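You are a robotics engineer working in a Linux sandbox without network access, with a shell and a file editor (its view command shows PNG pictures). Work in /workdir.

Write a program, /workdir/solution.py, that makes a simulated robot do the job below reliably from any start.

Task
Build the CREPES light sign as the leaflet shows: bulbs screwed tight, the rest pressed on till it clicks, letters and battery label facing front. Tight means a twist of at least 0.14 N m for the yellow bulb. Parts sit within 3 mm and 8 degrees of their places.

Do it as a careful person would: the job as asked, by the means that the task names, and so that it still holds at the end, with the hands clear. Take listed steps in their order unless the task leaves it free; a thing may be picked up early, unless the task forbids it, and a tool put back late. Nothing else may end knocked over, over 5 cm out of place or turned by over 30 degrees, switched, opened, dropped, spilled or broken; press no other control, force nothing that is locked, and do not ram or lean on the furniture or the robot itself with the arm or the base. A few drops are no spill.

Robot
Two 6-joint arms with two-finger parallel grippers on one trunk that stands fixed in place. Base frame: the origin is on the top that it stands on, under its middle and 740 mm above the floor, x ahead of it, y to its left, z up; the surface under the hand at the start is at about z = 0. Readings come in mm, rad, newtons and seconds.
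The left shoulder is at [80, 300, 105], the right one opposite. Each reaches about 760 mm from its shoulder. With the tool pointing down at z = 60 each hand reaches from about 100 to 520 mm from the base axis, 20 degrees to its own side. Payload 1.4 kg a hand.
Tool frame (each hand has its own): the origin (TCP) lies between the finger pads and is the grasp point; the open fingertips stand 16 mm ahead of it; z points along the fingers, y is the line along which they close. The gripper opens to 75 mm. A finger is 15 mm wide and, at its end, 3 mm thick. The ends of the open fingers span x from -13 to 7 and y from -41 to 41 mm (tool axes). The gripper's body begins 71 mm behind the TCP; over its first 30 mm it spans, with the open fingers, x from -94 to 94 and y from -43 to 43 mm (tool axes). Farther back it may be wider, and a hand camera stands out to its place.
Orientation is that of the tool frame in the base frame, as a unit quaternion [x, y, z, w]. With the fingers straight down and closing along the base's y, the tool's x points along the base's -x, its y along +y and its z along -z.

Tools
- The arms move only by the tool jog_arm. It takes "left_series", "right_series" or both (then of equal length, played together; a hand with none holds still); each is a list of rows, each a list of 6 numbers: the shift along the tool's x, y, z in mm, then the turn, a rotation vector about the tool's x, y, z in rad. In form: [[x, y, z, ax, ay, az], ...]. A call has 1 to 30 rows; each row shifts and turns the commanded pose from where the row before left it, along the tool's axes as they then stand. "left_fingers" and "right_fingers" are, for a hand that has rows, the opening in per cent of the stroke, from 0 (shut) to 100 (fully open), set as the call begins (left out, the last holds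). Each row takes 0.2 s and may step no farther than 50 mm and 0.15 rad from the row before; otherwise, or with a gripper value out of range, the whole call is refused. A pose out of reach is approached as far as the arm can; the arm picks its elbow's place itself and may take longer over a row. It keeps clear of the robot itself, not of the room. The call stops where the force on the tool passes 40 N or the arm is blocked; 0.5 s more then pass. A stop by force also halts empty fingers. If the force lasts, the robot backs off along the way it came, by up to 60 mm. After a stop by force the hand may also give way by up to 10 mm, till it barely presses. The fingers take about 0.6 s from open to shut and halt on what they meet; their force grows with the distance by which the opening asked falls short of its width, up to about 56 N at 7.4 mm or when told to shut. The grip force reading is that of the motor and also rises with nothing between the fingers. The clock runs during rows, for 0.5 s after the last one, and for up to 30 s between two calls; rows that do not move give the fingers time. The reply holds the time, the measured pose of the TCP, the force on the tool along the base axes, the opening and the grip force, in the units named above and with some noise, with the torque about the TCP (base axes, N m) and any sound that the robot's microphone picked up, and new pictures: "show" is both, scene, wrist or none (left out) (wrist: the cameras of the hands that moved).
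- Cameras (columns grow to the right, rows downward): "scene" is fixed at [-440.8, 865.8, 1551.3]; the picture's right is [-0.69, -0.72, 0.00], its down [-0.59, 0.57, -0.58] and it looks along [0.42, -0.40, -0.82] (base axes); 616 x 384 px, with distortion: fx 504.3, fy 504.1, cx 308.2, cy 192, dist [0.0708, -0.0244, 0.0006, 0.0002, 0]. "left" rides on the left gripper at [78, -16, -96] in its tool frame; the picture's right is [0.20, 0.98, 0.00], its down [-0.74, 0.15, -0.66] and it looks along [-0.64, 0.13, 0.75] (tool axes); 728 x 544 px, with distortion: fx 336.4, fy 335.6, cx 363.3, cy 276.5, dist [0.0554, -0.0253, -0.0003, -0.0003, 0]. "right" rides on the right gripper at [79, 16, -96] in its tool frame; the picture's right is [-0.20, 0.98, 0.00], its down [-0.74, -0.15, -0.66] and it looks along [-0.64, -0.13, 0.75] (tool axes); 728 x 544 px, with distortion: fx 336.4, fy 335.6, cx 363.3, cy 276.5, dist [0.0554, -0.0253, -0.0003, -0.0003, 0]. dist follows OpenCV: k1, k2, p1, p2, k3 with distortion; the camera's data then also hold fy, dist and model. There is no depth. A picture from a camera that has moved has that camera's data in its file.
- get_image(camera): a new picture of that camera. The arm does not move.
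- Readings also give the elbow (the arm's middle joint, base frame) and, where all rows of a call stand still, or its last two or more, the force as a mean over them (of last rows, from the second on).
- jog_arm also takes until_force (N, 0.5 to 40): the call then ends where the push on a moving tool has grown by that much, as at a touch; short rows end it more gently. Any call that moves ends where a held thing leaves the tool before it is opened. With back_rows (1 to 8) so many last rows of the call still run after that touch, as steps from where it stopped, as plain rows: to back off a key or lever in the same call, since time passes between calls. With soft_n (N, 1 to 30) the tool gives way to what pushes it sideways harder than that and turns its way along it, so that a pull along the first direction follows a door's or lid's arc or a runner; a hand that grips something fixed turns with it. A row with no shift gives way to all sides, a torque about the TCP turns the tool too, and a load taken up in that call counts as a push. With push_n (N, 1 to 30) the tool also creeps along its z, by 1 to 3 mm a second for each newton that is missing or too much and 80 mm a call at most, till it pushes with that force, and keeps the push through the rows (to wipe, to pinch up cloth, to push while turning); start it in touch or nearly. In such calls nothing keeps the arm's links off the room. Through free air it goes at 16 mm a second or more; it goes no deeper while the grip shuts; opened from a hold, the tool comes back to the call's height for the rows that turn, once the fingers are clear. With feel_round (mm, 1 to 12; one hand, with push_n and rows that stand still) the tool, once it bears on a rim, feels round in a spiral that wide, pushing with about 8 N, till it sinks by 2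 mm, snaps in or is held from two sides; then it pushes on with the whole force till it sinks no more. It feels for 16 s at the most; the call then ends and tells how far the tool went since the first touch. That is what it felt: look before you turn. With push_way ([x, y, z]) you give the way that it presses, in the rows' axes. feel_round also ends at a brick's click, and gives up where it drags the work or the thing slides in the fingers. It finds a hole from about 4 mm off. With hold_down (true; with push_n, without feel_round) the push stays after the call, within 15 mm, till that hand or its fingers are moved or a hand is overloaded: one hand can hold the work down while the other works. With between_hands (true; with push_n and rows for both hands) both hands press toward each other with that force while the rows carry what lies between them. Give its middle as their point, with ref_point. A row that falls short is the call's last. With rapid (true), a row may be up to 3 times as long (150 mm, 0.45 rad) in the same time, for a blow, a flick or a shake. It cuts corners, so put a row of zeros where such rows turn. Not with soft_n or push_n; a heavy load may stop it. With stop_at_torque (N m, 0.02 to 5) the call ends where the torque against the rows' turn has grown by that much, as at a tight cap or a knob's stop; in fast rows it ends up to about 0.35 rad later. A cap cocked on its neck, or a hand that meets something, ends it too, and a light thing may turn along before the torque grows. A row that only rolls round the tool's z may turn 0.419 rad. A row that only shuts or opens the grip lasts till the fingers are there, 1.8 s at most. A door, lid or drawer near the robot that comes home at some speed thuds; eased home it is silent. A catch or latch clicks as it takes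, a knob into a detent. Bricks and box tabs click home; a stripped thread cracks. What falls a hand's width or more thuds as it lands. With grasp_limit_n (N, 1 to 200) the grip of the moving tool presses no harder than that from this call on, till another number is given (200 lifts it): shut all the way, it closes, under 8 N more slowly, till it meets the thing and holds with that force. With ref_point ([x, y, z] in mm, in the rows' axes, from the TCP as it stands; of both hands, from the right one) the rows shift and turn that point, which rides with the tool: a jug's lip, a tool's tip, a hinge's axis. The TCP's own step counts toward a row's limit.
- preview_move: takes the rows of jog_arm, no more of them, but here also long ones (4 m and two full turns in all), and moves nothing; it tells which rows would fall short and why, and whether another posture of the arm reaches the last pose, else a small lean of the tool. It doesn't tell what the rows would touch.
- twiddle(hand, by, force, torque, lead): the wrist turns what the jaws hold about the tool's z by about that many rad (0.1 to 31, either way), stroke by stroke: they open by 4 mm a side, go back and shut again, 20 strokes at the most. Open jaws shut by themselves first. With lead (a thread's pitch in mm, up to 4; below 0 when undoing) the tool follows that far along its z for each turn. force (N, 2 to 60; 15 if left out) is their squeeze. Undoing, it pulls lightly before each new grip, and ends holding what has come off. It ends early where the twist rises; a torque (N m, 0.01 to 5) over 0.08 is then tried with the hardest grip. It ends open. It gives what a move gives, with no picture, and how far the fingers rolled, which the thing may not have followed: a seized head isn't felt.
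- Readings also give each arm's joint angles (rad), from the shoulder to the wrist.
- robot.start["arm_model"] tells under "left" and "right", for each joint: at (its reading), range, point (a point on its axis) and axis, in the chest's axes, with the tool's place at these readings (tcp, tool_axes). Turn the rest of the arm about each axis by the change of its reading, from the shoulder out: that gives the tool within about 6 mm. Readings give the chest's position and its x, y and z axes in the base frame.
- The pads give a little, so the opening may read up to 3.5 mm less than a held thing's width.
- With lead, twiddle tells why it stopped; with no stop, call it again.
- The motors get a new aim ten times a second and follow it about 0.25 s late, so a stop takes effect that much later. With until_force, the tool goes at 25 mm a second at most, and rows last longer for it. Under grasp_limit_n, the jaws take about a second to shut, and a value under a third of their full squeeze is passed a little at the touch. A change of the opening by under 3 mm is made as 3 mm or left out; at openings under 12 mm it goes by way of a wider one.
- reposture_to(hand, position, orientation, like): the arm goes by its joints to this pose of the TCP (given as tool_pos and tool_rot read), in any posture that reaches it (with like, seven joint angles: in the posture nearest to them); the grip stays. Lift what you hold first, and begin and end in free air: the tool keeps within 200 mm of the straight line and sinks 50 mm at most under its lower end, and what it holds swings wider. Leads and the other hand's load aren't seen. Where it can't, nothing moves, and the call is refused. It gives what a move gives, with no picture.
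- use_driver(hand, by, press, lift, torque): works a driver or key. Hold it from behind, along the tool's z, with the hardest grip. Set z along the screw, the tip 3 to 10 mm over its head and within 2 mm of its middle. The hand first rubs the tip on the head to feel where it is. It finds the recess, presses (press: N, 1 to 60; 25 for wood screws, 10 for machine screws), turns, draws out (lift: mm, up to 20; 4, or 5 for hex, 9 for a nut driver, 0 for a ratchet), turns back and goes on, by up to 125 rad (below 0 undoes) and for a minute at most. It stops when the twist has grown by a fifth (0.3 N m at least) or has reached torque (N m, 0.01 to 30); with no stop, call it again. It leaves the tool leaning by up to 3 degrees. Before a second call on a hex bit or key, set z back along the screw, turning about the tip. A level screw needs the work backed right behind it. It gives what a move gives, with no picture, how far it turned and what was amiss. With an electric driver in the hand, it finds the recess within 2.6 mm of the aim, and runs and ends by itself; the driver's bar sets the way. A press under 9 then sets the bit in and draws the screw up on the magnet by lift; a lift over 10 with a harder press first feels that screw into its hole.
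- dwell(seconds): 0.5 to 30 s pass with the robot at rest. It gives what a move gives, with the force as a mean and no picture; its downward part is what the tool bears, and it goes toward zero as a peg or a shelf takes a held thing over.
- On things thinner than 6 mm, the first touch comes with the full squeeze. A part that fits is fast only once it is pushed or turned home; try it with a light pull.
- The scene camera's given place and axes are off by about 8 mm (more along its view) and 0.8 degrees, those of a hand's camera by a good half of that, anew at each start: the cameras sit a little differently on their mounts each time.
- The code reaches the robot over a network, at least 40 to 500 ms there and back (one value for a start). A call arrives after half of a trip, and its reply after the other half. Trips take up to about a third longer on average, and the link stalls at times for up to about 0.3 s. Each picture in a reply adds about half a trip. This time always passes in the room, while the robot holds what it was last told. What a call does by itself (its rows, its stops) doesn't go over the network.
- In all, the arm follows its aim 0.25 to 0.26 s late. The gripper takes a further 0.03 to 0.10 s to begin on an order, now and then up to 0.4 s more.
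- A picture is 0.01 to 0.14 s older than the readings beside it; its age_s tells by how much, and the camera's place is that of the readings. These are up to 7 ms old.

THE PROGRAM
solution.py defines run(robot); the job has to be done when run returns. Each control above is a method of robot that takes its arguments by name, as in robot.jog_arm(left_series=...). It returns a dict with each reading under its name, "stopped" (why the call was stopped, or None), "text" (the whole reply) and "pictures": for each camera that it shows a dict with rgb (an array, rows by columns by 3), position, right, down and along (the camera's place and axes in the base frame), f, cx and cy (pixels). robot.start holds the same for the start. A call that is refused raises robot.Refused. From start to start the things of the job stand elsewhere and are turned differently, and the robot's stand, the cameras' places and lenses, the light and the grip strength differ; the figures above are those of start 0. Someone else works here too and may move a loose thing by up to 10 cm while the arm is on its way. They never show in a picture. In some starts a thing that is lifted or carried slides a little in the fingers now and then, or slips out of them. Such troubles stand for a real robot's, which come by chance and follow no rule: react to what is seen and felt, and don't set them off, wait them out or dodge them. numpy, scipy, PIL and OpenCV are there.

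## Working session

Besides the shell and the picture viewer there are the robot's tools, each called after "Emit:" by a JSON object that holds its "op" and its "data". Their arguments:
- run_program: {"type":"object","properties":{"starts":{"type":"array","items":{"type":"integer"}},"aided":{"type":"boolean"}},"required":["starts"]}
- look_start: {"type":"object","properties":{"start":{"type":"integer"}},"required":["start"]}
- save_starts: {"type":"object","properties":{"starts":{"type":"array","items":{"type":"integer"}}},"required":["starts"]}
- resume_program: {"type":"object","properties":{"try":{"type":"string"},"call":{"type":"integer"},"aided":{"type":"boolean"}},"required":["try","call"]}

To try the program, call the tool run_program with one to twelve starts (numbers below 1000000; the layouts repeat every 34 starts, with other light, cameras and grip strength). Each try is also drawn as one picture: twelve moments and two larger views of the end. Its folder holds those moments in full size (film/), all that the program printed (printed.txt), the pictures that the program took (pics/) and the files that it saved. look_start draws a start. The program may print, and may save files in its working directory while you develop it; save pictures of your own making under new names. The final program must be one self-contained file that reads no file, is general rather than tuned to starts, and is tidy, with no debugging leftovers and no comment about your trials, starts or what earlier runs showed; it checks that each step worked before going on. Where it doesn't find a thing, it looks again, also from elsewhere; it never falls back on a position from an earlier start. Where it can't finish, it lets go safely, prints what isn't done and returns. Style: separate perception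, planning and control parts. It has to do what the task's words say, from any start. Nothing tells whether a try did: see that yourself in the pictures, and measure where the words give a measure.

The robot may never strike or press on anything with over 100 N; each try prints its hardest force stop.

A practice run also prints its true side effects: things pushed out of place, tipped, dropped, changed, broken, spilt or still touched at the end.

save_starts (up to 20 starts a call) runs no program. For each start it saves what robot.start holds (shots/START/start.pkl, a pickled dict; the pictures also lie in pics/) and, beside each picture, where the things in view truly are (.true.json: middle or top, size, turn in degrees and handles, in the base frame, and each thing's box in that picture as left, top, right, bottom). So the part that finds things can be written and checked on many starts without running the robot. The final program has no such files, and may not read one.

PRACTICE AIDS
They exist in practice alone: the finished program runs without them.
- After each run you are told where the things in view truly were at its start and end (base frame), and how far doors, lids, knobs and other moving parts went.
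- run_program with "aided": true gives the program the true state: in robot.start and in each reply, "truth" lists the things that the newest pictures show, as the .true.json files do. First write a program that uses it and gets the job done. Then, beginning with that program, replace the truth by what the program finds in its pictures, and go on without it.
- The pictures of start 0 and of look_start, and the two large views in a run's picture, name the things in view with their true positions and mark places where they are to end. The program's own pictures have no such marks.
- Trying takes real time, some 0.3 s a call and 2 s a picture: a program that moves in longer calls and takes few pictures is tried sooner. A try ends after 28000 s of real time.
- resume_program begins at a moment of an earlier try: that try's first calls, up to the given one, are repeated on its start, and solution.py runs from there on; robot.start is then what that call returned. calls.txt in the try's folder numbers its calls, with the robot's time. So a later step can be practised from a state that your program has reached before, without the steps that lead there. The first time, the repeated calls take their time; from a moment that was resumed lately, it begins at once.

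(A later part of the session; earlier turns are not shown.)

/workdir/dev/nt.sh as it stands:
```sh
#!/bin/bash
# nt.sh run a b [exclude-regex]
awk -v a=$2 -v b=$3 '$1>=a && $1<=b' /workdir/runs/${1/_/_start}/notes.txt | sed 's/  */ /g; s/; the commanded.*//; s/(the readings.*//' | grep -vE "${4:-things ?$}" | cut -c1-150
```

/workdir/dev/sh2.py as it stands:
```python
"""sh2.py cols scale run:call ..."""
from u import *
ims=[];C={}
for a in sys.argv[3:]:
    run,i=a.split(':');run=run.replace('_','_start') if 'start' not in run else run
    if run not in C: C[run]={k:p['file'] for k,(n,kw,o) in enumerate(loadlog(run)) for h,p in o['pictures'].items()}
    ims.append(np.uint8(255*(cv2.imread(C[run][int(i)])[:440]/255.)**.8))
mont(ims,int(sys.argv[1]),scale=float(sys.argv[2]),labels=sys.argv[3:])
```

```bash
cd /workdir; ls runs | tail -20; dev/nt.sh 020_173 220 340 "head pan" | grep -v "torque grew" | cut -c1-220 | head -150
```

```text
019_start155
020_start170
020_start171
020_start172
020_start173
020_start175
020_start179
020_start183
020_start187
020_start189
020_start190
020_start191
020_start199
sol013.py
sol014.py
sol015.py
sol016.py
sol018.py
src018
src020
221 712s DONE knob
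221 712s PLAN battery [ 688. -357. 15.] cpu 3.7
221 712s DRAG battery [ 688. -357. 15.] right [-129. -203. 0.] 45 cpu 1.6
223 725s sight battery 0.90 131 [ 1.2 -5.3 -1.5 0. -0.6 0.8]
224 728s WAIT 0.90/131
224 728s sight battery 0.92 133 [ 1.1 -5.2 -1.5 -0. -0.6 0.8]
227 740s sight battery 0.29 46 [-3. 4.2 -0.5 0.2 4.5 -0.5]
228 743s WAIT 0.21/35
228 743s sight battery 0.26 43 [ 1.3 4.6 -0.5 -0.3 -0.1 -0.5]
228 743s PRINT battery: the battery is not where it was
230 751s look 273.00 ('right', [522.0, -379.0, 283.0])
230 751s things
231 755s look 273.00 ('right', [355.0, -506.0, 261.0])
231 755s things
232 762s look 273.00 ('right', [435.0, -380.0, 310.0])
232 762s things
233 766s look 416.00 ('right', [468.0, -338.0, 419.0])
233 766s things bat(683,-360)0.3
233 766s PLAN battery [ 684. -360. 15.] cpu 3.5
233 766s DRAG battery [ 684. -360. 15.] right [-132. -201. 0.] 45 cpu 1.6
234 778s sight battery 0.92 133 [-7.8 -2.5 3.5 0. -0.1 0.4]
235 780s WAIT 0.92/133
235 780s sight battery 0.93 135 [-7.8 -2.5 3.5 -0. 0. 0.5]
238 792s sight battery 0.40 49 [-13.6 2. -8.8 0.3 5.1 0.1]
239 795s WAIT 0.40/49
239 795s sight battery 0.40 48 [-13.8 2.3 -8.9 0.4 5.5 -0.1]
239 795s PRINT battery: the battery is not where it was
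241 803s look 273.00 ('right', [523.0, -377.0, 284.0])
241 803s things
242 806s look 250.00 ('right', [512.0, -326.0, 250.0])
242 806s things bat(691,-358)0.7
242 806s PLAN battery [ 691. -358. 15.] cpu 3.3
242 806s DRAG battery [ 691. -358. 15.] right [-147. -215. 0.] 45 cpu 1.6
243 819s sight battery 0.93 134 [-2.9 -2.2 -1.5 0. -0.4 0.4]
246 832s sight battery 0.39 48 [-11.4 1.8 -7. 0.4 4.9 -0.2]
247 835s WAIT 0.39/48
247 835s sight battery 0.40 50 [-11. 1.9 -6.2 0.5 4.7 -0.2]
247 835s PRINT battery: the battery is not where it was
249 842s look 273.00 ('right', [474.0, -462.0, 245.0])
249 842s things
250 847s look 273.00 ('right', [359.0, -459.0, 238.0])
250 847s things
251 852s look 273.00 ('right', [434.0, -379.0, 308.0])
251 852s things
252 856s look 416.00 ('right', [282.0, -330.0, 406.0])
252 856s things
253 861s look 416.00 ('right', [462.0, -272.0, 389.0])
253 861s things
254 866s look 250.00 ('right', [541.0, -351.0, 243.0])
254 866s things bat(689,-361)0.6
254 866s PLAN battery [ 689. -361. 15.] cpu 3.6
254 866s DRAG battery [ 689. -361. 15.] right [-109. -191. 0.] 45 cpu 1.9
255 878s sight battery 0.91 132 [ 7.6 -1.3 -4.4 0.1 0. -0.2]
258 890s sight battery 0.49 58 [ 8.2 2.8 12.1 -0.6 6.3 -0.5]
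259 893s WAIT 0.49/58
259 893s sight battery 0.47 57 [ 7.9 2.4 2.9 -0.5 6.6 -0.4]
260 895s WAIT 0.39/58
260 895s sight battery 0.47 58 [ 8. 2.4 2.2 -0.5 6.2 -0.3]
260 895s PRINT battery: the battery is not where it was
262 903s look 273.00 ('right', [524.0, -376.0, 284.0])
262 903s things
263 908s look 273.00 ('right', [354.0, -507.0, 263.0])
263 908s things
264 916s look 273.00 ('right', [490.0, -397.0, 273.0])
264 916s things
265 921s look 416.00 ('right', [389.0, -180.0, 378.0])
265 921s things bat(691,-361)0.3
265 921s PLAN battery [ 692. -362. 15.] cpu 3.3
265 921s DRAG battery [ 692. -362. 15.] right [-132. -200. 0.] 45 cpu 1.6
266 935s sight battery 0.92 136 [ 8.9 -1.1 -2.3 0.1 -0.8 -0.2]
269 948s sight battery 0.23 36 [ 5.1 4.9 -12.4 0.1 -0.5 0.5]
270 950s WAIT 0.19/33
270 950s sight battery 0.25 34 [ 6.8 1.6 9.5 -0.6 5.4 -0.2]
271 953s WAIT 0.25/34
271 953s sight battery 0.30 40 [ 7.9 1.6 9.7 -0.5 4.5 -0.3]
271 953s PRINT battery: the battery is not where it was
273 961s look 273.00 ('right', [523.0, -379.0, 282.0])
273 961s things
274 966s look 273.00 ('right', [356.0, -507.0, 262.0])
274 966s things
275 972s look 273.00 ('right', [434.0, -380.0, 310.0])
275 972s things
276 976s look 416.00 ('right', [499.0, -388.0, 406.0])
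276 976s things
278 987s look 416.00 ('right', [352.0, -437.0, 401.0])
278 987s things bat(694,-362)0.3
278 987s PLAN battery [ 695. -363. 15.] cpu 2.8
278 987s DRAG battery [ 695. -363. 15.] right [-180. -215. 0.] 45 cpu 1.2
279 1000s sight battery 0.94 137 [-7. -1.4 3.6 -0.2 -0.3 0.2]
282 1013s sight battery 0.18 29 [-12.8 2.3 -5.1 0.4 5.3 0.1]
283 1016s WAIT 0.18/29
283 1016s sight battery 0.19 24 [-12.9 2.2 -8.8 0.3 4.7 0.1]
283 1016s PRINT battery: the battery is not where it was
285 1023s look 273.00 ('right', [474.0, -460.0, 247.0])
285 1023s things
286 1028s look 273.00 ('right', [323.0, -448.0, 274.0])
286 1028s things
287 1033s look 250.00 ('right', [555.0, -387.0, 230.0])
287 1033s things bat(700,-361)0.6
287 1033s PLAN battery [ 700. -362. 15.] cpu 2.8
287 1033s DRAG battery [ 700. -362. 15.] right [-133. -200. 0.] 45 cpu 1.7
288 1044s sight battery 0.91 131 [ 3.5 -0.5 -4.4 0.2 0.4 -0.1]
291 1056s sight battery 0.35 44 [ 6.7 5.2 7.5 -0.5 4.9 1.2]
292 1059s WAIT 0.35/44
292 1059s sight battery 0.34 42 [ 7.1 4.9 6.9 -0.6 5.1 1.3]
292 1059s PRINT battery: the battery is not where it was
294 1066s look 273.00 ('right', [524.0, -378.0, 283.0])
294 1066s things
295 1071s look 273.00 ('right', [356.0, -506.0, 261.0])
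295 1071s things
296 1078s look 273.00 ('right', [433.0, -381.0, 311.0])
296 1078s things
297 1082s look 416.00 ('right', [469.0, -336.0, 418.0])
297 1082s things
298 1087s look 250.00 ('right', [541.0, -350.0, 243.0])
298 1087s things bat(700,-358)0.8
298 1087s PLAN battery [ 700. -358. 15.] cpu 2.6
298 1087s DRAG battery [ 700. -358. 15.] right [-147. -215. 0.] 45 cpu 1.2
299 1096s sight battery 0.91 132 [ 8.9 -0.6 -1.3 -0.1 -0.7 -0.2]
302 1109s sight battery 0.31 39 [ 6.9 2.6 10.6 -0.5 6.2 0. ]
303 1112s WAIT 0.31/39
303 1112s sight battery 0.29 40 [ 7.9 2.3 8.8 -0.3 4.7 -0.3]
303 1112s PRINT battery: the battery is not where it was
305 1119s look 273.00 ('right', [475.0, -461.0, 246.0])
305 1119s things
306 1124s look 273.00 ('right', [360.0, -458.0, 239.0])
306 1124s things
307 1129s look 273.00 ('right', [433.0, -379.0, 307.0])
307 1129s things
308 1134s look 416.00 ('right', [499.0, -388.0, 407.0])
308 1134s things
309 1138s look 416.00 ('right', [283.0, -328.0, 405.0])
309 1138s things
310 1147s look 416.00 ('right', [351.0, -436.0, 402.0])
310 1147s things bat(700,-362)0.3
310 1147s PLAN battery [ 700. -363. 15.] cpu 2.2
310 1147s DRAG battery [ 700. -363. 15.] right [-114. -112. 0.] 45 cpu 1.5
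311 1160s sight battery 0.93 137 [-7.8 -1.2 3.4 -0.2 -0.1 0.2]
314 1171s sight battery 0.45 49 [-14.8 4.9 -11.2 0.5 6.6 -0.4]
315 1174s WAIT 0.45/49
315 1174s sight battery 0.44 48 [-14.8 4.9 -11.7 0.6 6.2 -0.5]
315 1174s PRINT battery: the battery is not where it was
317 1179s look 273.00 ('right', [445.0, -330.0, 311.0])
317 1179s things bat(704,-362)0.4
317 1179s PLAN battery [ 704. -363. 15.] cpu 2.3
317 1179s DRAG battery [ 704. -363. 15.] right [-139. -196. 0.] 45 cpu 1.5
318 1187s sight battery 0.96 138 [-6.7 -0.9 4.6 -0.1 -0.1 0.1]
321 1200s sight battery 0.28 41 [-8.4 4.7 11.5 -0.1 1.5 -0.6]
322 1202s WAIT 0.21/36
322 1202s sight battery 0.24 39 [-9.4 4.2 12.4 0. 0.2 -0.4]
```

```bash
cd /workdir; wc -l src/*.py; cat src/90*.py
```

```text
    14 src/00_head.py
   164 src/10_geometry.py
   192 src/20_solids.py
   117 src/30_parts.py
   239 src/40_vision.py
    74 src/42_search.py
   110 src/45_calibration.py
   193 src/55_grips.py
   146 src/60_space.py
   137 src/65_transfers.py
   135 src/66_strokes.py
    55 src/67_views.py
   195 src/70_rig.py
   402 src/75_eyes.py
   150 src/78_room.py
   248 src/80_moves.py
   237 src/81_scout.py
   108 src/82_fitting.py
    74 src/85_screwing.py
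   113 src/86_plans.py
   184 src/90_job.py
  3287 total
# ----------------------------------------------------------------------------------------------
# The job
# ----------------------------------------------------------------------------------------------

MOST_MOVES = 20


class Job:
    """The leaflet's steps, each tried anew from what is seen till it is done."""

    def __init__(self, robot):
        self.rig, self.kinds, self.random = Rig(robot), kit(), np.random.default_rng(0)
        self.eyes = Eyes(self.rig, self.kinds)
        self.room = Room(self.rig.calibration, self.eyes.base)
        self.mover = Mover(self.rig, self.eyes, self.room)
        self.scout = Scout(self.mover, self.random)
        self.fitter = Fitter(self.mover)
        self.screwer = Screwer(self.fitter)
        self.strategist = Strategist(self.room, self.kinds, self.mover.reaches, self.random)

    def open_seats(self):
        return [seat for seat in self.room.seats if not any(thing.seated and thing.seat is seat for thing in self.room.things)]

    def build(self):
        self.scout.survey()
        base = self.rig.calibration.base
        bulbs = np.mean([thing.middle for thing in self.scout.find(self.kinds["bulb"])] or [base[:3, 3]], 0)
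        foot = ARM_FOOT * [1, np.sign(bulbs[1]), 1]
        sockets = sorted(self.room.seats[:len(SOCKETS)], key=lambda seat: -norm((base @ seat.frame)[:3, 3] - foot))
        knob, battery, *letters = self.room.seats[len(SOCKETS):]
        for step in (sockets, [knob], [battery], letters[:3], letters[3:]):
            if step[0] in (sockets[0], letters[0]):
                self.look_ahead()
            for seat in step * 2:
                if seat in self.open_seats():
                    self.fill(seat)

    def attempt(self, name, step, *arguments):
        """Does a step; after a setback, gets ready to go on."""
        try:
            step(*arguments)
        except Setback as setback:
            print(f"{name}: {setback}")
            self.strategist.daring += 1
            if isinstance(setback, BaseAstray):
                self.scout.find_base()
            if isinstance(setback, NoWay):
                self.room.berth = max(self.room.berth - 1, LEAST_BERTH)
            self.put_away()

    def look_ahead(self):
        """Moves the parts that the growing sign would hem in."""
        for _ in range(3):
            self.scout.find_lost()
            for thing in list(self.room.things):
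                if thing in self.room.things and not thing.seat and thing.kind.name != "bulb" and self.strategist.gets_hemmed_in(thing):
                    self.attempt(thing.kind.name, self.move_aside, thing, self.rig.calibration.base[:3, 3])

    def fill(self, seat):
        self.strategist.daring, self.room.berth = 0, USUAL_BERTH
        for _ in range(MOST_MOVES):
            self.attempt(seat.name, self.advance, seat)
            if seat not in self.open_seats():
                return

    def advance(self, seat):
        """Brings a part one move nearer to being fast in a seat."""
        things = self.scout.find(self.kinds[seat.kind])
        if not things:
            raise Setback(f"no {seat.kind} was found")
        things = ([thing for thing in things if thing.seat is seat]
                  or [thing for thing in things if not self.room.is_covered(thing)] or things)
        if seat.kind == "bulb" and things[0].seat is seat:
            self.screwer.screw_tight(things[0])
            return
        if seat.kind == "battery" and not things[0].oriented and (things[0].upright or label_shows(things[0].pose)):
            self.scout.read_label(things[0])
        thing, chain = self.strategist.to_seat(things, seat)
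        if len(thing.shunned) > 2 and self.draw(thing, anyhow=True):
            return
        if chain:
            self.transfer(thing, chain[0])
        else:
            self.make_reachable(thing, seat)

    def transfer(self, thing, transfer):
        lift = lift_at(thing)
        self.mover.take(thing, transfer)
        self.deliver(transfer.station, transfer.target, lift)

    def deliver(self, station, target, lift):
        """Brings the held part to a pose at a station and leaves it there."""
        if station.seat is None:
            self.mover.carry_over(target, lift, station.lift + 10.0)
            self.mover.put_down(target)
        elif station.seat.kind == "bulb":
            self.screwer.set_in(station.seat, self.fitter.approach(station.seat, target, lift))
        else:
            self.fitter.press_home(station.seat, self.fitter.approach(station.seat, target, lift))

    def move_aside(self, thing, place):
        """Carries or draws a part away from a place, if that can be done; returns whether it was."""
        transfer = self.strategist.aside(thing, place)
        if transfer:
            self.transfer(thing, transfer)
            return True
        return self.draw(thing, away_from=place)

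    def draw(self, thing, **options):
        drag = self.strategist.drag(thing, **options)
        if drag:
            self.mover.drag(thing, drag)
        return drag is not None

    def rescue(self, thing, seat):
        transfer = self.strategist.rescue(thing, seat)
        if transfer:
            self.transfer(thing, transfer)
        return transfer is not None

    def make_reachable(self, thing, seat):
        """With no usual chain of transfers: tries other grips, draws the part, looks for free space, or clears some."""
        self.strategist.daring += 1
        at_hand = good_grips(self.mover.reaches(thing), thing.kind, thing.pose) > 0
        flat = thing.top < FLAT_TOP
        if not flat and self.rescue(thing, seat) or not at_hand and self.draw(thing):
            return
        place = (self.rig.calibration.base @ seat.frame)[:3, 3] if at_hand else thing.middle
        if len(thing.views) < 2 + self.strategist.daring // 5 and self.scout.explore(place, thing.views):
            return
        if any(self.move_aside(other, place) for other in self.strategist.neighbours(thing, place)):
            return
        if flat and self.rescue(thing, seat) or not self.strategist.shut_in(thing, seat) and self.draw(thing, anyhow=True):
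            return
        self.scout.explore(place, thing.views)
        thing.doubtful = thing.dropped and self.strategist.daring % 6 < 2
        raise NoWay(f"no way was found to bring the {thing.kind.name} to its place")

    def put_away(self):
        """After a setback: sets a held part down wherever that can be done."""
        hold = self.mover.hold
        if hold is None or not self.mover.lift_clear():
            return
        thing, places = hold.thing, []
        reach, gap = self.mover.reach(hold.arm, thing), opening_for(hold.grip.width)
        stations = self.strategist.layovers(thing)
        if thing.kind.name == "bulb" and abs(thing.pose[2, 3] - BLOCK_FLOOR) < 8.0:
            stations.append(Station(thing.pose @ SPINS, 24.0, 1.5))
        for station in stations:
            tools = hold.tool_for(station.poses)
            room = np.minimum(reach.room(tools), reach.room(shift(0, 0, station.lift) @ tools))
            for index in np.flatnonzero(room > 0.05):
                if reach.clearance(tools[index], gap) > 3.0:
                    travel = np.abs(reach.joints(tools[index]) - hold.arm.joints).max()
                    places.append((station.cost[index] + 0.3 * travel - min(room[index], 0.2), station, station.poses[index]))
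        for _, station, target in sorted(places, key=lambda place: place[0])[:12]:
            try:
                self.deliver(station, target, 0.0)
            except Setback as setback:
                print(f"{thing.kind.name}: {setback}")
            if self.mover.hold is None:
                thing.shunned.append((hold.arm.hand, hold.grip))
                return
        self.mover.abandon()

    def finish(self):
        for arm in self.rig.arms.values():
            try:
                self.mover.park(arm)
            except Setback:
                self.mover.rise(arm, TALLEST)
        if self.open_seats():
            print("Not done: " + ", ".join(seat.name for seat in self.open_seats()))
        else:
            print("The sign is built.")


def run(robot):
    job = Job(robot)
    try:
        job.build()
    except Setback as setback:
        print(f"Stopped: {setback}")
    job.finish()
```

```bash
cd /workdir; cat src/80*.py; cat src/66*.py
```

```text
# ----------------------------------------------------------------------------------------------
# Control: taking, carrying and putting down
# ----------------------------------------------------------------------------------------------

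PARKED = np.array([-0.5, -0.35, 1.2, 1.45, np.pi / 2, 0.0])
TOUCH, DRAG_PRESS, DRAG_FRICTION = 16.0, 8.0, 0.4


class NoWay(Setback):
    """There is not room enough for a move."""


@dataclass
class Hold:
    """A part in a hand: its pose in the tool frame as it was gripped, and as it was last seen."""
    arm: Arm
    thing: Thing
    grip: Grip
    gripped: np.ndarray
    in_tool: np.ndarray

    @property
    def pose(self):
        return self.arm.tool @ self.in_tool

    def tool_for(self, frame):
        return frame @ inverse(self.in_tool)


class Mover:
    """Moves the arms and the parts about without touching anything else."""

    def __init__(self, rig, eyes, room):
        self.rig, self.eyes, self.room = rig, eyes, room
        self.hold = None

    def reach(self, arm, *without, coming=()):
        """What an arm can do while the other is parked, leaving some parts out of account."""
        heights = self.room.heights(without, coming)
        parked, points, _ = arm_chain(OTHER[arm.hand], PARKED)
        for x, y, _ in np.linspace(points[2], parked[:3, 3], 5):
            stamp_column(heights, x, y, 85, WALL)
        return Reach(arm.shape, self.rig.calibration, Terrain(heights))

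    def reaches(self, *without, coming=()):
        return {hand: self.reach(arm, *without, coming=coming) for hand, arm in self.rig.arms.items()}

    def move(self, arm, ends, gap=None, look=False, **options):
        """Runs through row ends that should meet nothing."""
        stopped = arm.jog(ends + ends[-1:] * look, gap, look, **options)
        if look and not stopped and arm.astray(ends[-1]):
            arm.resume()
            stopped = "it fell short" if apart(arm.reading, ends[-1])[0] > 20.0 else None
        self.checked(stopped)

    def checked(self, stopped=None):
        """Makes sure that a held part is still there and that the last move was not stopped."""
        hold = self.hold
        if hold and hold.arm.gap < 0.45 * hold.grip.width:
            hold.thing.pose, hold.thing.dropped, self.hold = hold.pose, True, None
            self.room.lose(hold.thing)
            raise Setback(f"the {hold.thing.kind.name} slipped out of the fingers")
        if stopped:
            raise Setback(f"a move was cut short: {stopped}")

    def travel(self, arm, joints, gap=None, first=(), look=True):
        """Goes through the row ends of first, then by a free way to the joint angles."""
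        hold = self.hold if self.hold and self.hold.arm is arm else None
        start = arm_joints(arm.hand, first[-1]) if len(first) else arm.joints
        load = carry(hold.in_tool, hold.thing.kind.shell) if hold else None
        path = self.reach(arm, hold and hold.thing).route(start, joints, max(arm.gap, gap or 0.0), load)
        if path is None:
            raise NoWay(f"no free way for the {arm.hand} arm")
        self.move(arm, [*first, *arm.way(path)], gap, look)
        arm.aim = blend(arm.aim, arm.reading, 0.75)

    def rise(self, arm, height):
        """Raises the hand straight up, if it is lower than that."""
        reach, here = self.reach(arm), arm.tool
        path = [reach.joints(reach.eased(shift(0, 0, step) @ here)) for step in np.arange(0.0, height - here[2, 3], 10.0)]
        if len(path) > 1:
            arm.jog(arm.way(np.clip(path, reach.low, reach.high)))

    def park(self, arm):
        if np.abs(arm.joints - PARKED)[:5].max() > 0.1:
            self.travel(arm, np.append(PARKED[:5], np.clip(arm.joints[5], -1.0, 1.0)), look=False)

    def working_arm(self, hand):
        self.park(self.rig.arms[OTHER[hand]])
        return self.rig.arms[hand]

    def bring(self, arm, tool, within, tries=2):
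        """Corrects the aim till the tool is that near a pose; returns how far off it stays."""
        for _ in range(tries):
            distance, angle = apart(arm.tool, tool)
            if distance < within and angle < within / 80 or distance > 9.0 or arm.strained:
                break
            arm.correct(tool)
        return apart(arm.tool, tool)[0]

    def back_off(self, arm, gap=None, look=False):
        """Opens the fingers, if asked, and draws the hand back along itself."""
        if gap is not None:
            arm.grip(gap)
        here = arm.tool
        ends = arm.line(here, self.reach(arm).eased(here @ shift(0, 0, -BACK_OFF)), STEADY)
        arm.jog(ends + ends[-1:] * look, look=look)

    def come_near(self, hand, thing, source, tool, gap):
        """Goes to just behind a tool pose at a part and measures the part; returns the arm and that pose anew."""
        arm = self.working_arm(hand)
        reach = self.reach(arm, thing)
        self.travel(arm, reach.joints(reach.eased(tool @ shift(0, 0, -BACK_OFF))), gap)
        found = self.sight(arm, thing, source)
        corrected = thing.pose @ inverse(source) @ tool
        distance, angle = apart(tool, corrected)
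        if distance > 16 or angle > 0.25 or reach.room(corrected) < -0.01 or reach.clearance(corrected, gap) < 0.0:
            raise Setback(f"the {thing.kind.name} does not lie as was thought")
        self.room.unsettle(thing)
        return arm, found @ inverse(source) @ tool

    def watch(self, arm, thing, source, others):
        """A picture of a resting part, its fit and its pose; while that is not as expected, the arm may be swaying."""
        picture, last = self.eyes.picture(arm), source
        for looks_left in (2, 1, 0):
            fit, found = self.eyes.find_nearby(picture, thing.kind, source, others)
            moved = carry(picture.camera @ fit.seen_from, thing.kind.model.middle) - carry(last, thing.kind.model.middle)
            if abs(moved[2]) < 3.0 and norm(moved) < 9.0 or not looks_left:
                return picture, fit, found
            picture, last = self.eyes.picture(arm, wait=True), picture.camera @ fit.seen_from

    def sight(self, arm, thing, source):
        """Measures a resting part from nearby and makes sure what it is; returns its pose as this arm sees it."""
        kind, others = thing.kind, self.eyes.surroundings(other for other in self.room.things if other is not thing)
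        picture, fit, found = self.watch(arm, thing, source, others)
        if kind.colour == RED and fit.count > 20 and (thing.credit < np.inf or fit.support < 0.5):
            letter = self.eyes.which_letter(picture, kind, fit, found, others)
            if letter and self.room.rename(thing, letter):
                raise Setback(f"the {kind.name} has turned out to be the {letter.name}")
        if fit.support < kind.least_support or fit.count < 20:
            self.room.lose(thing)
            raise Setback(f"the {kind.name} is not where it was")
        if lies_askew(kind, source):
            thing.pose = found
            return found
        if abs(source[2, 3] - nearest_rest(kind, source)[0][2, 3]) < 8:
            self.eyes.learn(picture, fit, at_height(found, nearest_rest(kind, source)[0]))
        found = nearest_rest(kind, picture.camera @ fit.seen_from)[1]
        thing.pose = at_height(found, source)
        return found

    def take(self, thing, transfer):
        """Goes to a part, measures it from nearby and grips it."""
        grip, reach = transfer.grip, self.reach(self.rig.arms[transfer.hand], thing)
        tool, wide = transfer.source @ grip.tool, opening_for(grip.width)
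        openings = [(wide, 10.0), (wide - 4.0, 10.0), (wide - 8.0, 10.0), (opening_for(grip.width, tight=True), 3.0)]
        gap = max(openings, key=lambda option: min(reach.clearance(tool, option[0]), option[1]))[0]
        thing.shunned.append((transfer.hand, grip))
        arm, tool = self.come_near(transfer.hand, thing, transfer.source, tool, gap)
        over = self.reach(arm).eased(tool @ shift(0, 0, -0.75 * BACK_OFF))
        stopped = arm.jog(arm.line(arm.tool, over, SLOW) + arm.line(over, tool, (12.0, 0.04)), until_force=TOUCH)
        if self.bring(arm, tool, 1.8, tries=0 if stopped else 2) < 5.0:
            arm.grip(0.0, grasp_limit_n=thing.kind.squeeze)
            if abs(arm.gap - grip.width + 1.0) < 5.0:
                astray = to_step(inverse(arm.tool) @ tool) * ([1, 0, 1, 1, 1, 1] if thing.kind.name == "bulb" else
                                                               [1, 0, 1, 0, 1, 0])
                in_tool = from_step(astray) @ inverse(grip.tool)
                self.hold, thing.seat = Hold(arm, thing, grip, in_tool, in_tool), None
                return
        self.back_off(arm, gap)
        raise Setback(f"the {thing.kind.name} was not gripped")

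    def regard(self, picture):
        """Measures anew how the held part sits in the fingers, and whether it has slid."""
        hold = self.hold
        near = [(thing.kind.model, thing.pose) for thing in self.room.things
                if thing is not hold.thing and norm(thing.middle - picture.camera[:3, 3]) < 150]
        hold.in_tool, slid = self.eyes.find_held(picture, hold.thing.kind, hold.gripped, near)
        if slid:
            hold.gripped = hold.in_tool

    def lift_clear(self):
        """Raises the held part straight up, out of what it may be caught in; returns whether it is still held."""
        hold = self.hold
        self.rise(hold.arm, hold.arm.tool[2, 3] + np.clip(125.0 - carry(hold.pose, hold.thing.kind.shell)[:, 2].min(), 0.0, 45.0))
        try:
            self.regard(self.eyes.picture(hold.arm))
            self.checked()
        except Setback as setback:
            print(setback)
        return self.hold is not None

    def carry_over(self, target, lift, over, spare=0.0):
        """Lifts the held part and brings it to that high over a pose, or up to spare higher if there is room."""
        hold, first = self.hold, []
        arm, here, reach = hold.arm, hold.arm.tool, self.reach(hold.arm, hold.thing)
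        if lift:
            first += arm.line(here, shift(0, 0, lift) @ here, SLOW)
            first += arm.line(shift(0, 0, lift) @ here, reach.eased(shift(0, 0, lift + 15) @ here), STEADY)
        for height in over + np.linspace(spare, 0.0, 1 + int(spare / 8)):
            tool = reach.eased(hold.tool_for(shift(0, 0, height) @ target))
            if reach.room(tool) > -0.02 and reach.clearance(tool, arm.gap) > LEAST_CLEARANCE:
                break
        self.travel(arm, reach.joints(tool), first=first)

    def put_down(self, target):
        """Sets the held part, which hangs just over a place on the table, down there."""
        hold, arm = self.hold, self.hold.arm
        self.regard(self.eyes.picture(arm))
        tool, reach = hold.tool_for(target), self.reach(arm, hold.thing)
        if reach.room(tool) < -0.03 or reach.clearance(tool, opening_for(hold.grip.width)) < -6.0:
            raise Setback(f"the {hold.thing.kind.name} has slid too far to be put down there")
        over, tool = reach.eased(shift(0, 0, 8.5) @ tool), shift(0, 0, -1.5) @ tool
        arm.jog(arm.line(arm.tool, over, SLOW) + arm.line(over, tool, (5.0, 0.03)))
        self.checked()
        self.let_go(shift(*(hold.pose - target)[:2, 3], 0) @ target, opening_for(hold.grip.width))

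    def abandon(self):
        """Lowers the held part till it meets something, and lets go of it there."""
        hold, arm = self.hold, self.hold.arm
        height = max(carry(hold.pose, hold.thing.kind.shell)[:, 2].min(), 1.0)
        arm.jog(arm.line(arm.tool, shift(0, 0, -height) @ arm.tool, SLOW), until_force=10.0)
        self.let_go(hold.pose, opening_for(hold.grip.width))
        hold.thing.dropped = True
        self.room.lose(hold.thing)

    def let_go(self, frame, gap, seat=None):
        hold, self.hold = self.hold, None
        hold.thing.pose, hold.thing.seat, hold.thing.shunned, hold.thing.dropped = frame, seat, [], False
        self.room.follow_base()
        self.back_off(hold.arm, gap)

    def drag(self, thing, drag):
        """Presses the shut fingertips on a part, draws it along the table, and measures it where it ends up."""
        arm, tool = self.come_near(drag.hand, thing, thing.pose, drag.tool, 0.0)
        over = shift(0, 0, 12) @ tool
        slide = pose(position=np.outer(np.linspace(0, 1, 2 + int(norm(drag.pull) / 10)), drag.pull) - 2.5 * UP) @ tool
        forces = DRAG_PRESS * (np.outer(ramp(np.arange(len(slide)), 0, 2), DRAG_FRICTION * unit(drag.pull)) - UP)
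        pressed = [arm_pose(arm.hand, arm.joints_for(step) + arm.bearing(step, step[:3, 3], force))
                   for step, force in zip(slide, forces)]
        stopped = arm.jog(arm.line(arm.tool, over, SLOW) + paced(np.array([arm.as_read(over), pressed[0]]), (6.0, 0.03))
                          + pressed[:1] + pressed + pressed[-1:])
        thing.pose, thing.shunned = shift(*(arm.tool - tool)[:2, 3], 0) @ thing.pose, []
        here, reach = arm.tool, self.reach(arm, thing)
        over = reach.eased(shift(0, 0, 14) @ here)
        self.move(arm, arm.line(here, over, SLOW) + arm.line(over, reach.eased(over @ shift(0, 0, -25)), STEADY), look=True)
        self.sight(arm, thing, thing.pose)
        self.checked(stopped)
# ----------------------------------------------------------------------------------------------
# Planning: turning a bulb, and drawing a far part nearer
# ----------------------------------------------------------------------------------------------

SWEEP_STEP = np.radians(5.0)


def sinking(tools, sunk, deepest):
    """The poses of a stroke as they follow the thread down from that deep."""
    depths = sunk + np.arange(len(tools)) * SWEEP_STEP * THREAD_PITCH / (2 * np.pi)
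    return pose(position=-np.outer(np.minimum(depths, deepest), UP)) @ tools


def longest_stroke(reach, axis, tool, gap):
    """The poses of the longest clockwise turn that a tool pose can make about a frame's z, from wherever."""
    tools = axis @ pose(turn(2, -SWEEP_STEP * np.arange(144))) @ inverse(axis) @ tool
    free = (reach.room(tools) > 0.05) & (reach.joints(tools)[:, 2] > 0.6)
    free[free] = reach.clearance(tools[free], gap) > 2.0
    labels, count = ndimage.label(free)
    return tools[labels == 1 + np.argmax(np.bincount(labels)[1:])][:46] if count else tools[:0]


def best_stroke(reaches, bulb, gap, tried):
    """The hand and the tool poses that turn a standing bulb with the fewest strokes and the least lean."""
    options = []
    for hand, lean in product(HANDS, np.radians(np.arange(-48, 49, 4))):
        tool = bulb @ pose(turn(1, np.pi + lean), GLOBE_CENTRE * UP) @ shift(0, 0, -2)
        tools = longest_stroke(reaches[hand], bulb, tool, gap)
        options.append((len(tools) * 0.75 ** tried.count(hand) - 20 * abs(lean), hand, tools))
    return max(options, key=lambda option: option[0])[1:]


@dataclass
class Drag:
    """A tool pose with the shut fingertips on top of a part, and the pull along the table."""
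    hand: str
    tool: np.ndarray
    pull: np.ndarray


def pressing_place(kind, frame, way):
    """A flat place on top of a part, so far behind its middle that it does not tip when it is drawn along a way."""
    heights = np.zeros(MAP_SHAPE, np.int16)
    stamp_points(heights, carry(frame, kind.skin))
    low, high = cv2.erode(heights, disc(2)), cv2.dilate(heights, disc(2))
    cells = np.argwhere((low > 0.5 * heights.max()) & (high - low <= 6))
    places = np.c_[MAP_CORNER + MAP_CELL * (cells + 0.5), heights[tuple(cells.T)] - 1.0]
    wanted = carry(frame, kind.model.middle) - 0.45 * heights.max() * way
    return places[norm(places - wanted, axis=1).argmin()]


def pressing_tools(hand, place):
    """Tool poses in which the shut fingertips touch a place from above, and how awkward each is."""
    outward = place - ARM_FOOT * [1, SIDE[hand], 1]
    aside, tilt, roll = np.mgrid[-0.9:0.91:0.45, -0.9:1.31:0.1, -2:3].reshape(3, -1)
    rotations = turn(2, np.arctan2(outward[1], outward[0]) + aside) @ turn(1, np.pi - tilt) @ turn(2, roll * np.pi / 4)
    front, back = FINGER[0][1:3], FINGER[1][2]
    tips = carry(pose(rotations), [(x, y, FINGER[0][0]) for x in front for y in (-2.8, 2.8)])
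    weights = np.exp(-tips[..., 2:] + tips[..., 2:].min(1, keepdims=True))
    lowest = np.sum(tips * weights, 1) / weights.sum(1)
    steep = carry(pose(rotations), [back, 0.0, FINGER[1][0]])[:, 2] > lowest[:, 2] + 8.0
    return pose(rotations, place - lowest)[steep], (np.abs(tilt) + 0.15 * np.abs(aside) + 0.02 * np.abs(roll))[steep]


def drag_along(reaches, kind, frame, pull):
    """The handiest way to draw a part along the table by a pull, or None."""
    place, options = pressing_place(kind, frame, unit(pull)), []
    for hand, reach in reaches.items():
        tools, costs = pressing_tools(hand, place)
        ends = np.stack([tools, shift(*pull) @ tools])
        roomy = reach.lifting_room(ends, 12.0).min(0) > 0.04
        tools, costs = tools[roomy], costs[roomy]
        if len(tools):
            along = pose(position=np.outer(np.linspace(0, 1, 2 + int(norm(pull) / 25)), pull))[:, None] @ tools
            clear = np.minimum(reach.clearance(along, 0.0).min(0), reach.entry_clearance(tools, 0.0))
            costs = np.where((clear > 3.0) & (reach.room(along).min(0) > 0.04), costs + 0.005 * np.maximum(14 - clear, 0) ** 2, np.inf)
            options.append((costs.min(), Drag(hand, tools[costs.argmin()], pull)))
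    cost, drag = min(options, key=lambda option: option[0], default=(np.inf, None))
    return drag if np.isfinite(cost) else None


class DragPlanner:
    """Where a lying part can slide to, and which of these places it had best be drawn to."""

    SPAN, STEP = 45, 10.0

    def __init__(self, kind, frame, terrain, reaches, random):
        self.kind, self.frame, self.terrain, self.reaches = kind, frame, terrain, reaches
        self.outline = carry(frame, kind.shell) * [1, 1, 0] + 9 * UP
        self.lanes = [np.outer(np.arange(0, 381, 20), turn(2, angle)[:, 0])
                      for angle in (random.uniform() + np.arange(24)) * np.pi / 12]
        self.lanes = [pulls[np.logical_and.accumulate(self._free(pulls))] for pulls in self.lanes]
        self.pulls = np.concatenate([pulls[2:] for pulls in self.lanes])

    def _free(self, pulls):
        present = self.terrain.clearances(self.outline)
        return np.all(self.terrain.clearances(self.outline + pulls[..., None, :]) >= np.minimum(present, np.clip(present.min(), 2.0, 8.0)), -1)

    def _grips(self, pull):
        return min(good_grips(self.reaches, self.kind, shift(*pull) @ self.frame), 6)

    def to_grips(self):
        """The pulls after which the part can be taken well, the best first."""
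        options = []
        for pulls in self.lanes:
            grips = [self._grips(pull) for pull in pulls]
            options += [(norm(pulls[k]) / 250.0 - 0.1 * sum(grips[k - 1:k + 1]), pulls[k])
                        for k in range(2, len(pulls)) if min(grips[k - 1:k + 1])]
        return [pull for _, pull in sorted(options, key=lambda option: option[0])]

    def toward_grips(self):
        """The pulls that shorten the way, round what lies between, to a place where it can be taken well."""
        grid = self.STEP * np.moveaxis(np.mgrid[-self.SPAN:self.SPAN + 1, -self.SPAN:self.SPAN + 1, :1][..., 0], 0, -1)
        free = np.array([self._free(row) for row in grid])
        labels = ndimage.label(free, np.ones((3, 3)))[0]
        steps = np.full(free.shape, np.inf)
        for cell in 3 * np.argwhere((labels == labels[self.SPAN, self.SPAN])[::3, ::3]):
            steps[tuple(cell)] = 0.0 if self._grips(grid[tuple(cell)]) > 2 else np.inf
        for _ in range(2 * self.SPAN):
            steps = np.minimum(steps, ndimage.minimum_filter(np.where(free, steps, np.inf), 3) + 1)
        left = steps[tuple(self.SPAN + np.round(self.pulls[:, :2] / self.STEP).astype(int).T)]
        return [self.pulls[k] for k in np.argsort(left) if left[k] < steps[self.SPAN, self.SPAN] - 3]

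    def away_from(self, place):
        """The pulls that take the part farther from a place and leave it where it can be taken well, the farthest first."""
        middle = carry(self.frame, self.kind.model.middle)
        gains = norm((middle + self.pulls - place)[:, :2], axis=1) - norm((middle - place)[:2])
        ranked = np.argsort(0.3 * norm(self.pulls, axis=1) - np.minimum(gains, 160.0))
        return (self.pulls[k] for k in ranked if gains[k] > 30.0 and self._grips(self.pulls[k]) > 2)

    def anywhere(self):
        """All pulls; first the long ones that end in the open, near the middle and at a handy distance from an arm."""
        ends = carry(self.frame, self.kind.model.middle) + self.pulls
        merit = 8.0 * self.terrain.clearance(self.outline + self.pulls[:, None]) + 0.5 * np.minimum(norm(self.pulls, axis=1), 160.0)
        return self.pulls[np.argsort(np.abs(foot_distance(ends) - 340.0) + 0.5 * np.abs(ends[:, 1]) - merit)]
```

```bash
cd /workdir; dev/nt.sh 020_173 322 375 "head pan" | grep -v "torque grew" | cut -c1-220 | head -60; cd dev; python3 sh2.py 2 0.8 020_173:223 020_173:227 020_173:243 020_173:246
```

```text
322 1202s WAIT 0.21/36
322 1202s sight battery 0.24 39 [-9.4 4.2 12.4 0. 0.2 -0.4]
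322 1202s PRINT battery: the battery is not where it was
324 1210s look 273.00 ('right', [522.0, -378.0, 284.0])
324 1210s things
325 1215s look 273.00 ('right', [356.0, -506.0, 262.0])
325 1215s things
326 1221s look 273.00 ('right', [435.0, -379.0, 310.0])
326 1221s things
327 1226s look 416.00 ('right', [391.0, -180.0, 377.0])
327 1226s things bat(704,-363)0.2
327 1226s PLAN battery [ 704. -363. 15.] cpu 2.2
327 1226s DRAG battery [ 704. -363. 15.] right [-107. -169. 0.] 45 cpu 1.3
328 1239s sight battery 0.96 140 [-8. -0.5 5.8 -0.3 0.4 0.1]
329 1241s WAIT 0.96/140
329 1241s sight battery 0.94 137 [-8.3 -0.6 6. -0.2 0.2 0.1]
332 1253s sight battery 0.25 41 [ -6. 1.5 -10.1 0.4 1.8 0. ]
333 1256s WAIT 0.24/41
333 1256s sight battery 0.26 43 [-12.8 -0.3 -1.9 -0.2 -0.7 0.2]
334 1258s WAIT 0.25/40
334 1258s sight battery 0.27 47 [-11.3 0.3 -4. 0.1 -1.6 0.2]
334 1258s PRINT battery: the battery is not where it was
336 1266s look 273.00 ('right', [526.0, -380.0, 282.0])
336 1266s things
337 1270s look 273.00 ('right', [395.0, -482.0, 352.0])
337 1270s things bat(713,-362)0.2
337 1270s PLAN battery [ 714. -362. 15.] cpu 2.2
337 1270s DRAG battery [ 714. -362. 15.] right [-125. -129. 0.] 57 cpu 2.1
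338 1281s sight battery 0.90 131 [-3.1 0.3 -2.4 0. 0.1 1.4]
341 1292s sight battery 0.93 109 [ 1.4 -0. -5. -0. 0.4 0.9]
341 1292s dragged to [ 591. -479. 15.]
341 1292s PLAN battery [ 591. -479. 15.] cpu 2.3
341 1292s DRAG battery [ 591. -479. 15.] right [-70. -97. 0.] 28 cpu 1.5
342 1300s sight battery 0.91 109 [-2.4 -0. -1.7 0.1 0.6 1.2]
344 1309s sight battery 0.88 104 [12.4 -2.1 -2.6 0. -0.2 0.5]
345 1311s WAIT 0.88/104
345 1311s sight battery 0.95 113 [ 7.6 1.2 -0.6 0. -0.2 1.3]
346 1314s WAIT 0.95/113
346 1314s sight battery 0.93 111 [ 7.6 1.3 -0.6 0. -0.2 1.3]
346 1314s dragged to [ 530. -578. 15.]
346 1314s PLAN battery [ 530. -578. 15.] cpu 2.7
346 1314s DRAG battery [ 530. -578. 15.] right [-39. 46. 0.] 22 cpu 1.1
347 1320s sight battery 0.86 124 [-0. -1.9 -3. -0.4 -0.1 0.3]
349 1327s sight battery 0.87 123 [ 6.7 -0.3 6.2 -0.2 -0. 0.3]
350 1330s WAIT 0.87/123
350 1330s sight battery 0.88 126 [ 6.7 -0.8 6.2 -0.2 -0.1 0.3]
350 1330s dragged to [ 501. -542. 15.]
350 1330s PLAN battery [ 501. -542. 15.] r/100>[173. 13. 15.]l l/55>[200. 40. 1.]u r/0>[ 212. -188. 30.]u cpu 9.0
351 1344s sight battery 0.84 82 [-0.5 -0.4 -0.6 -0.8 -0.5 0.1]
354 1350s took 39.70 [ 0.4 -0. -3.2 0. -0.2 0. ] F [-2.7, 2.0, 0.1]
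355 1357s held [-1.5 0.6 0.1 0.1 0.8 0.1] gap 39.70 1 0.89/79 0.89/79
358 1363s put
358 1363s PLAN battery [199. 39. 15.] l/55>[160. -80. 1.]u r/0>[ 212. -188. 30.]u cpu 3.4
360 1374s sight battery 1.00 107 [-4.8 -3.8 -4.1 0.2 -0.8 0.2]
361 1377s WAIT 1.00/107
361 1377s sight battery 1.00 108 [-4.9 -3.8 -4.1 0.2 -0.8 0.2]
363 1381s FORCE [7.3, 7.6, 12.5] correct
364 1383s took 39.90 [-4.1 0. -1.1 0. -1.4 0. ] F [2.0, 0.9, 4.3]
366 1391s held [ 3.6 0.1 2. 0.6 0.3 -1.1] gap 39.90 1 0.91/38 0.91/38
369 1396s put
```

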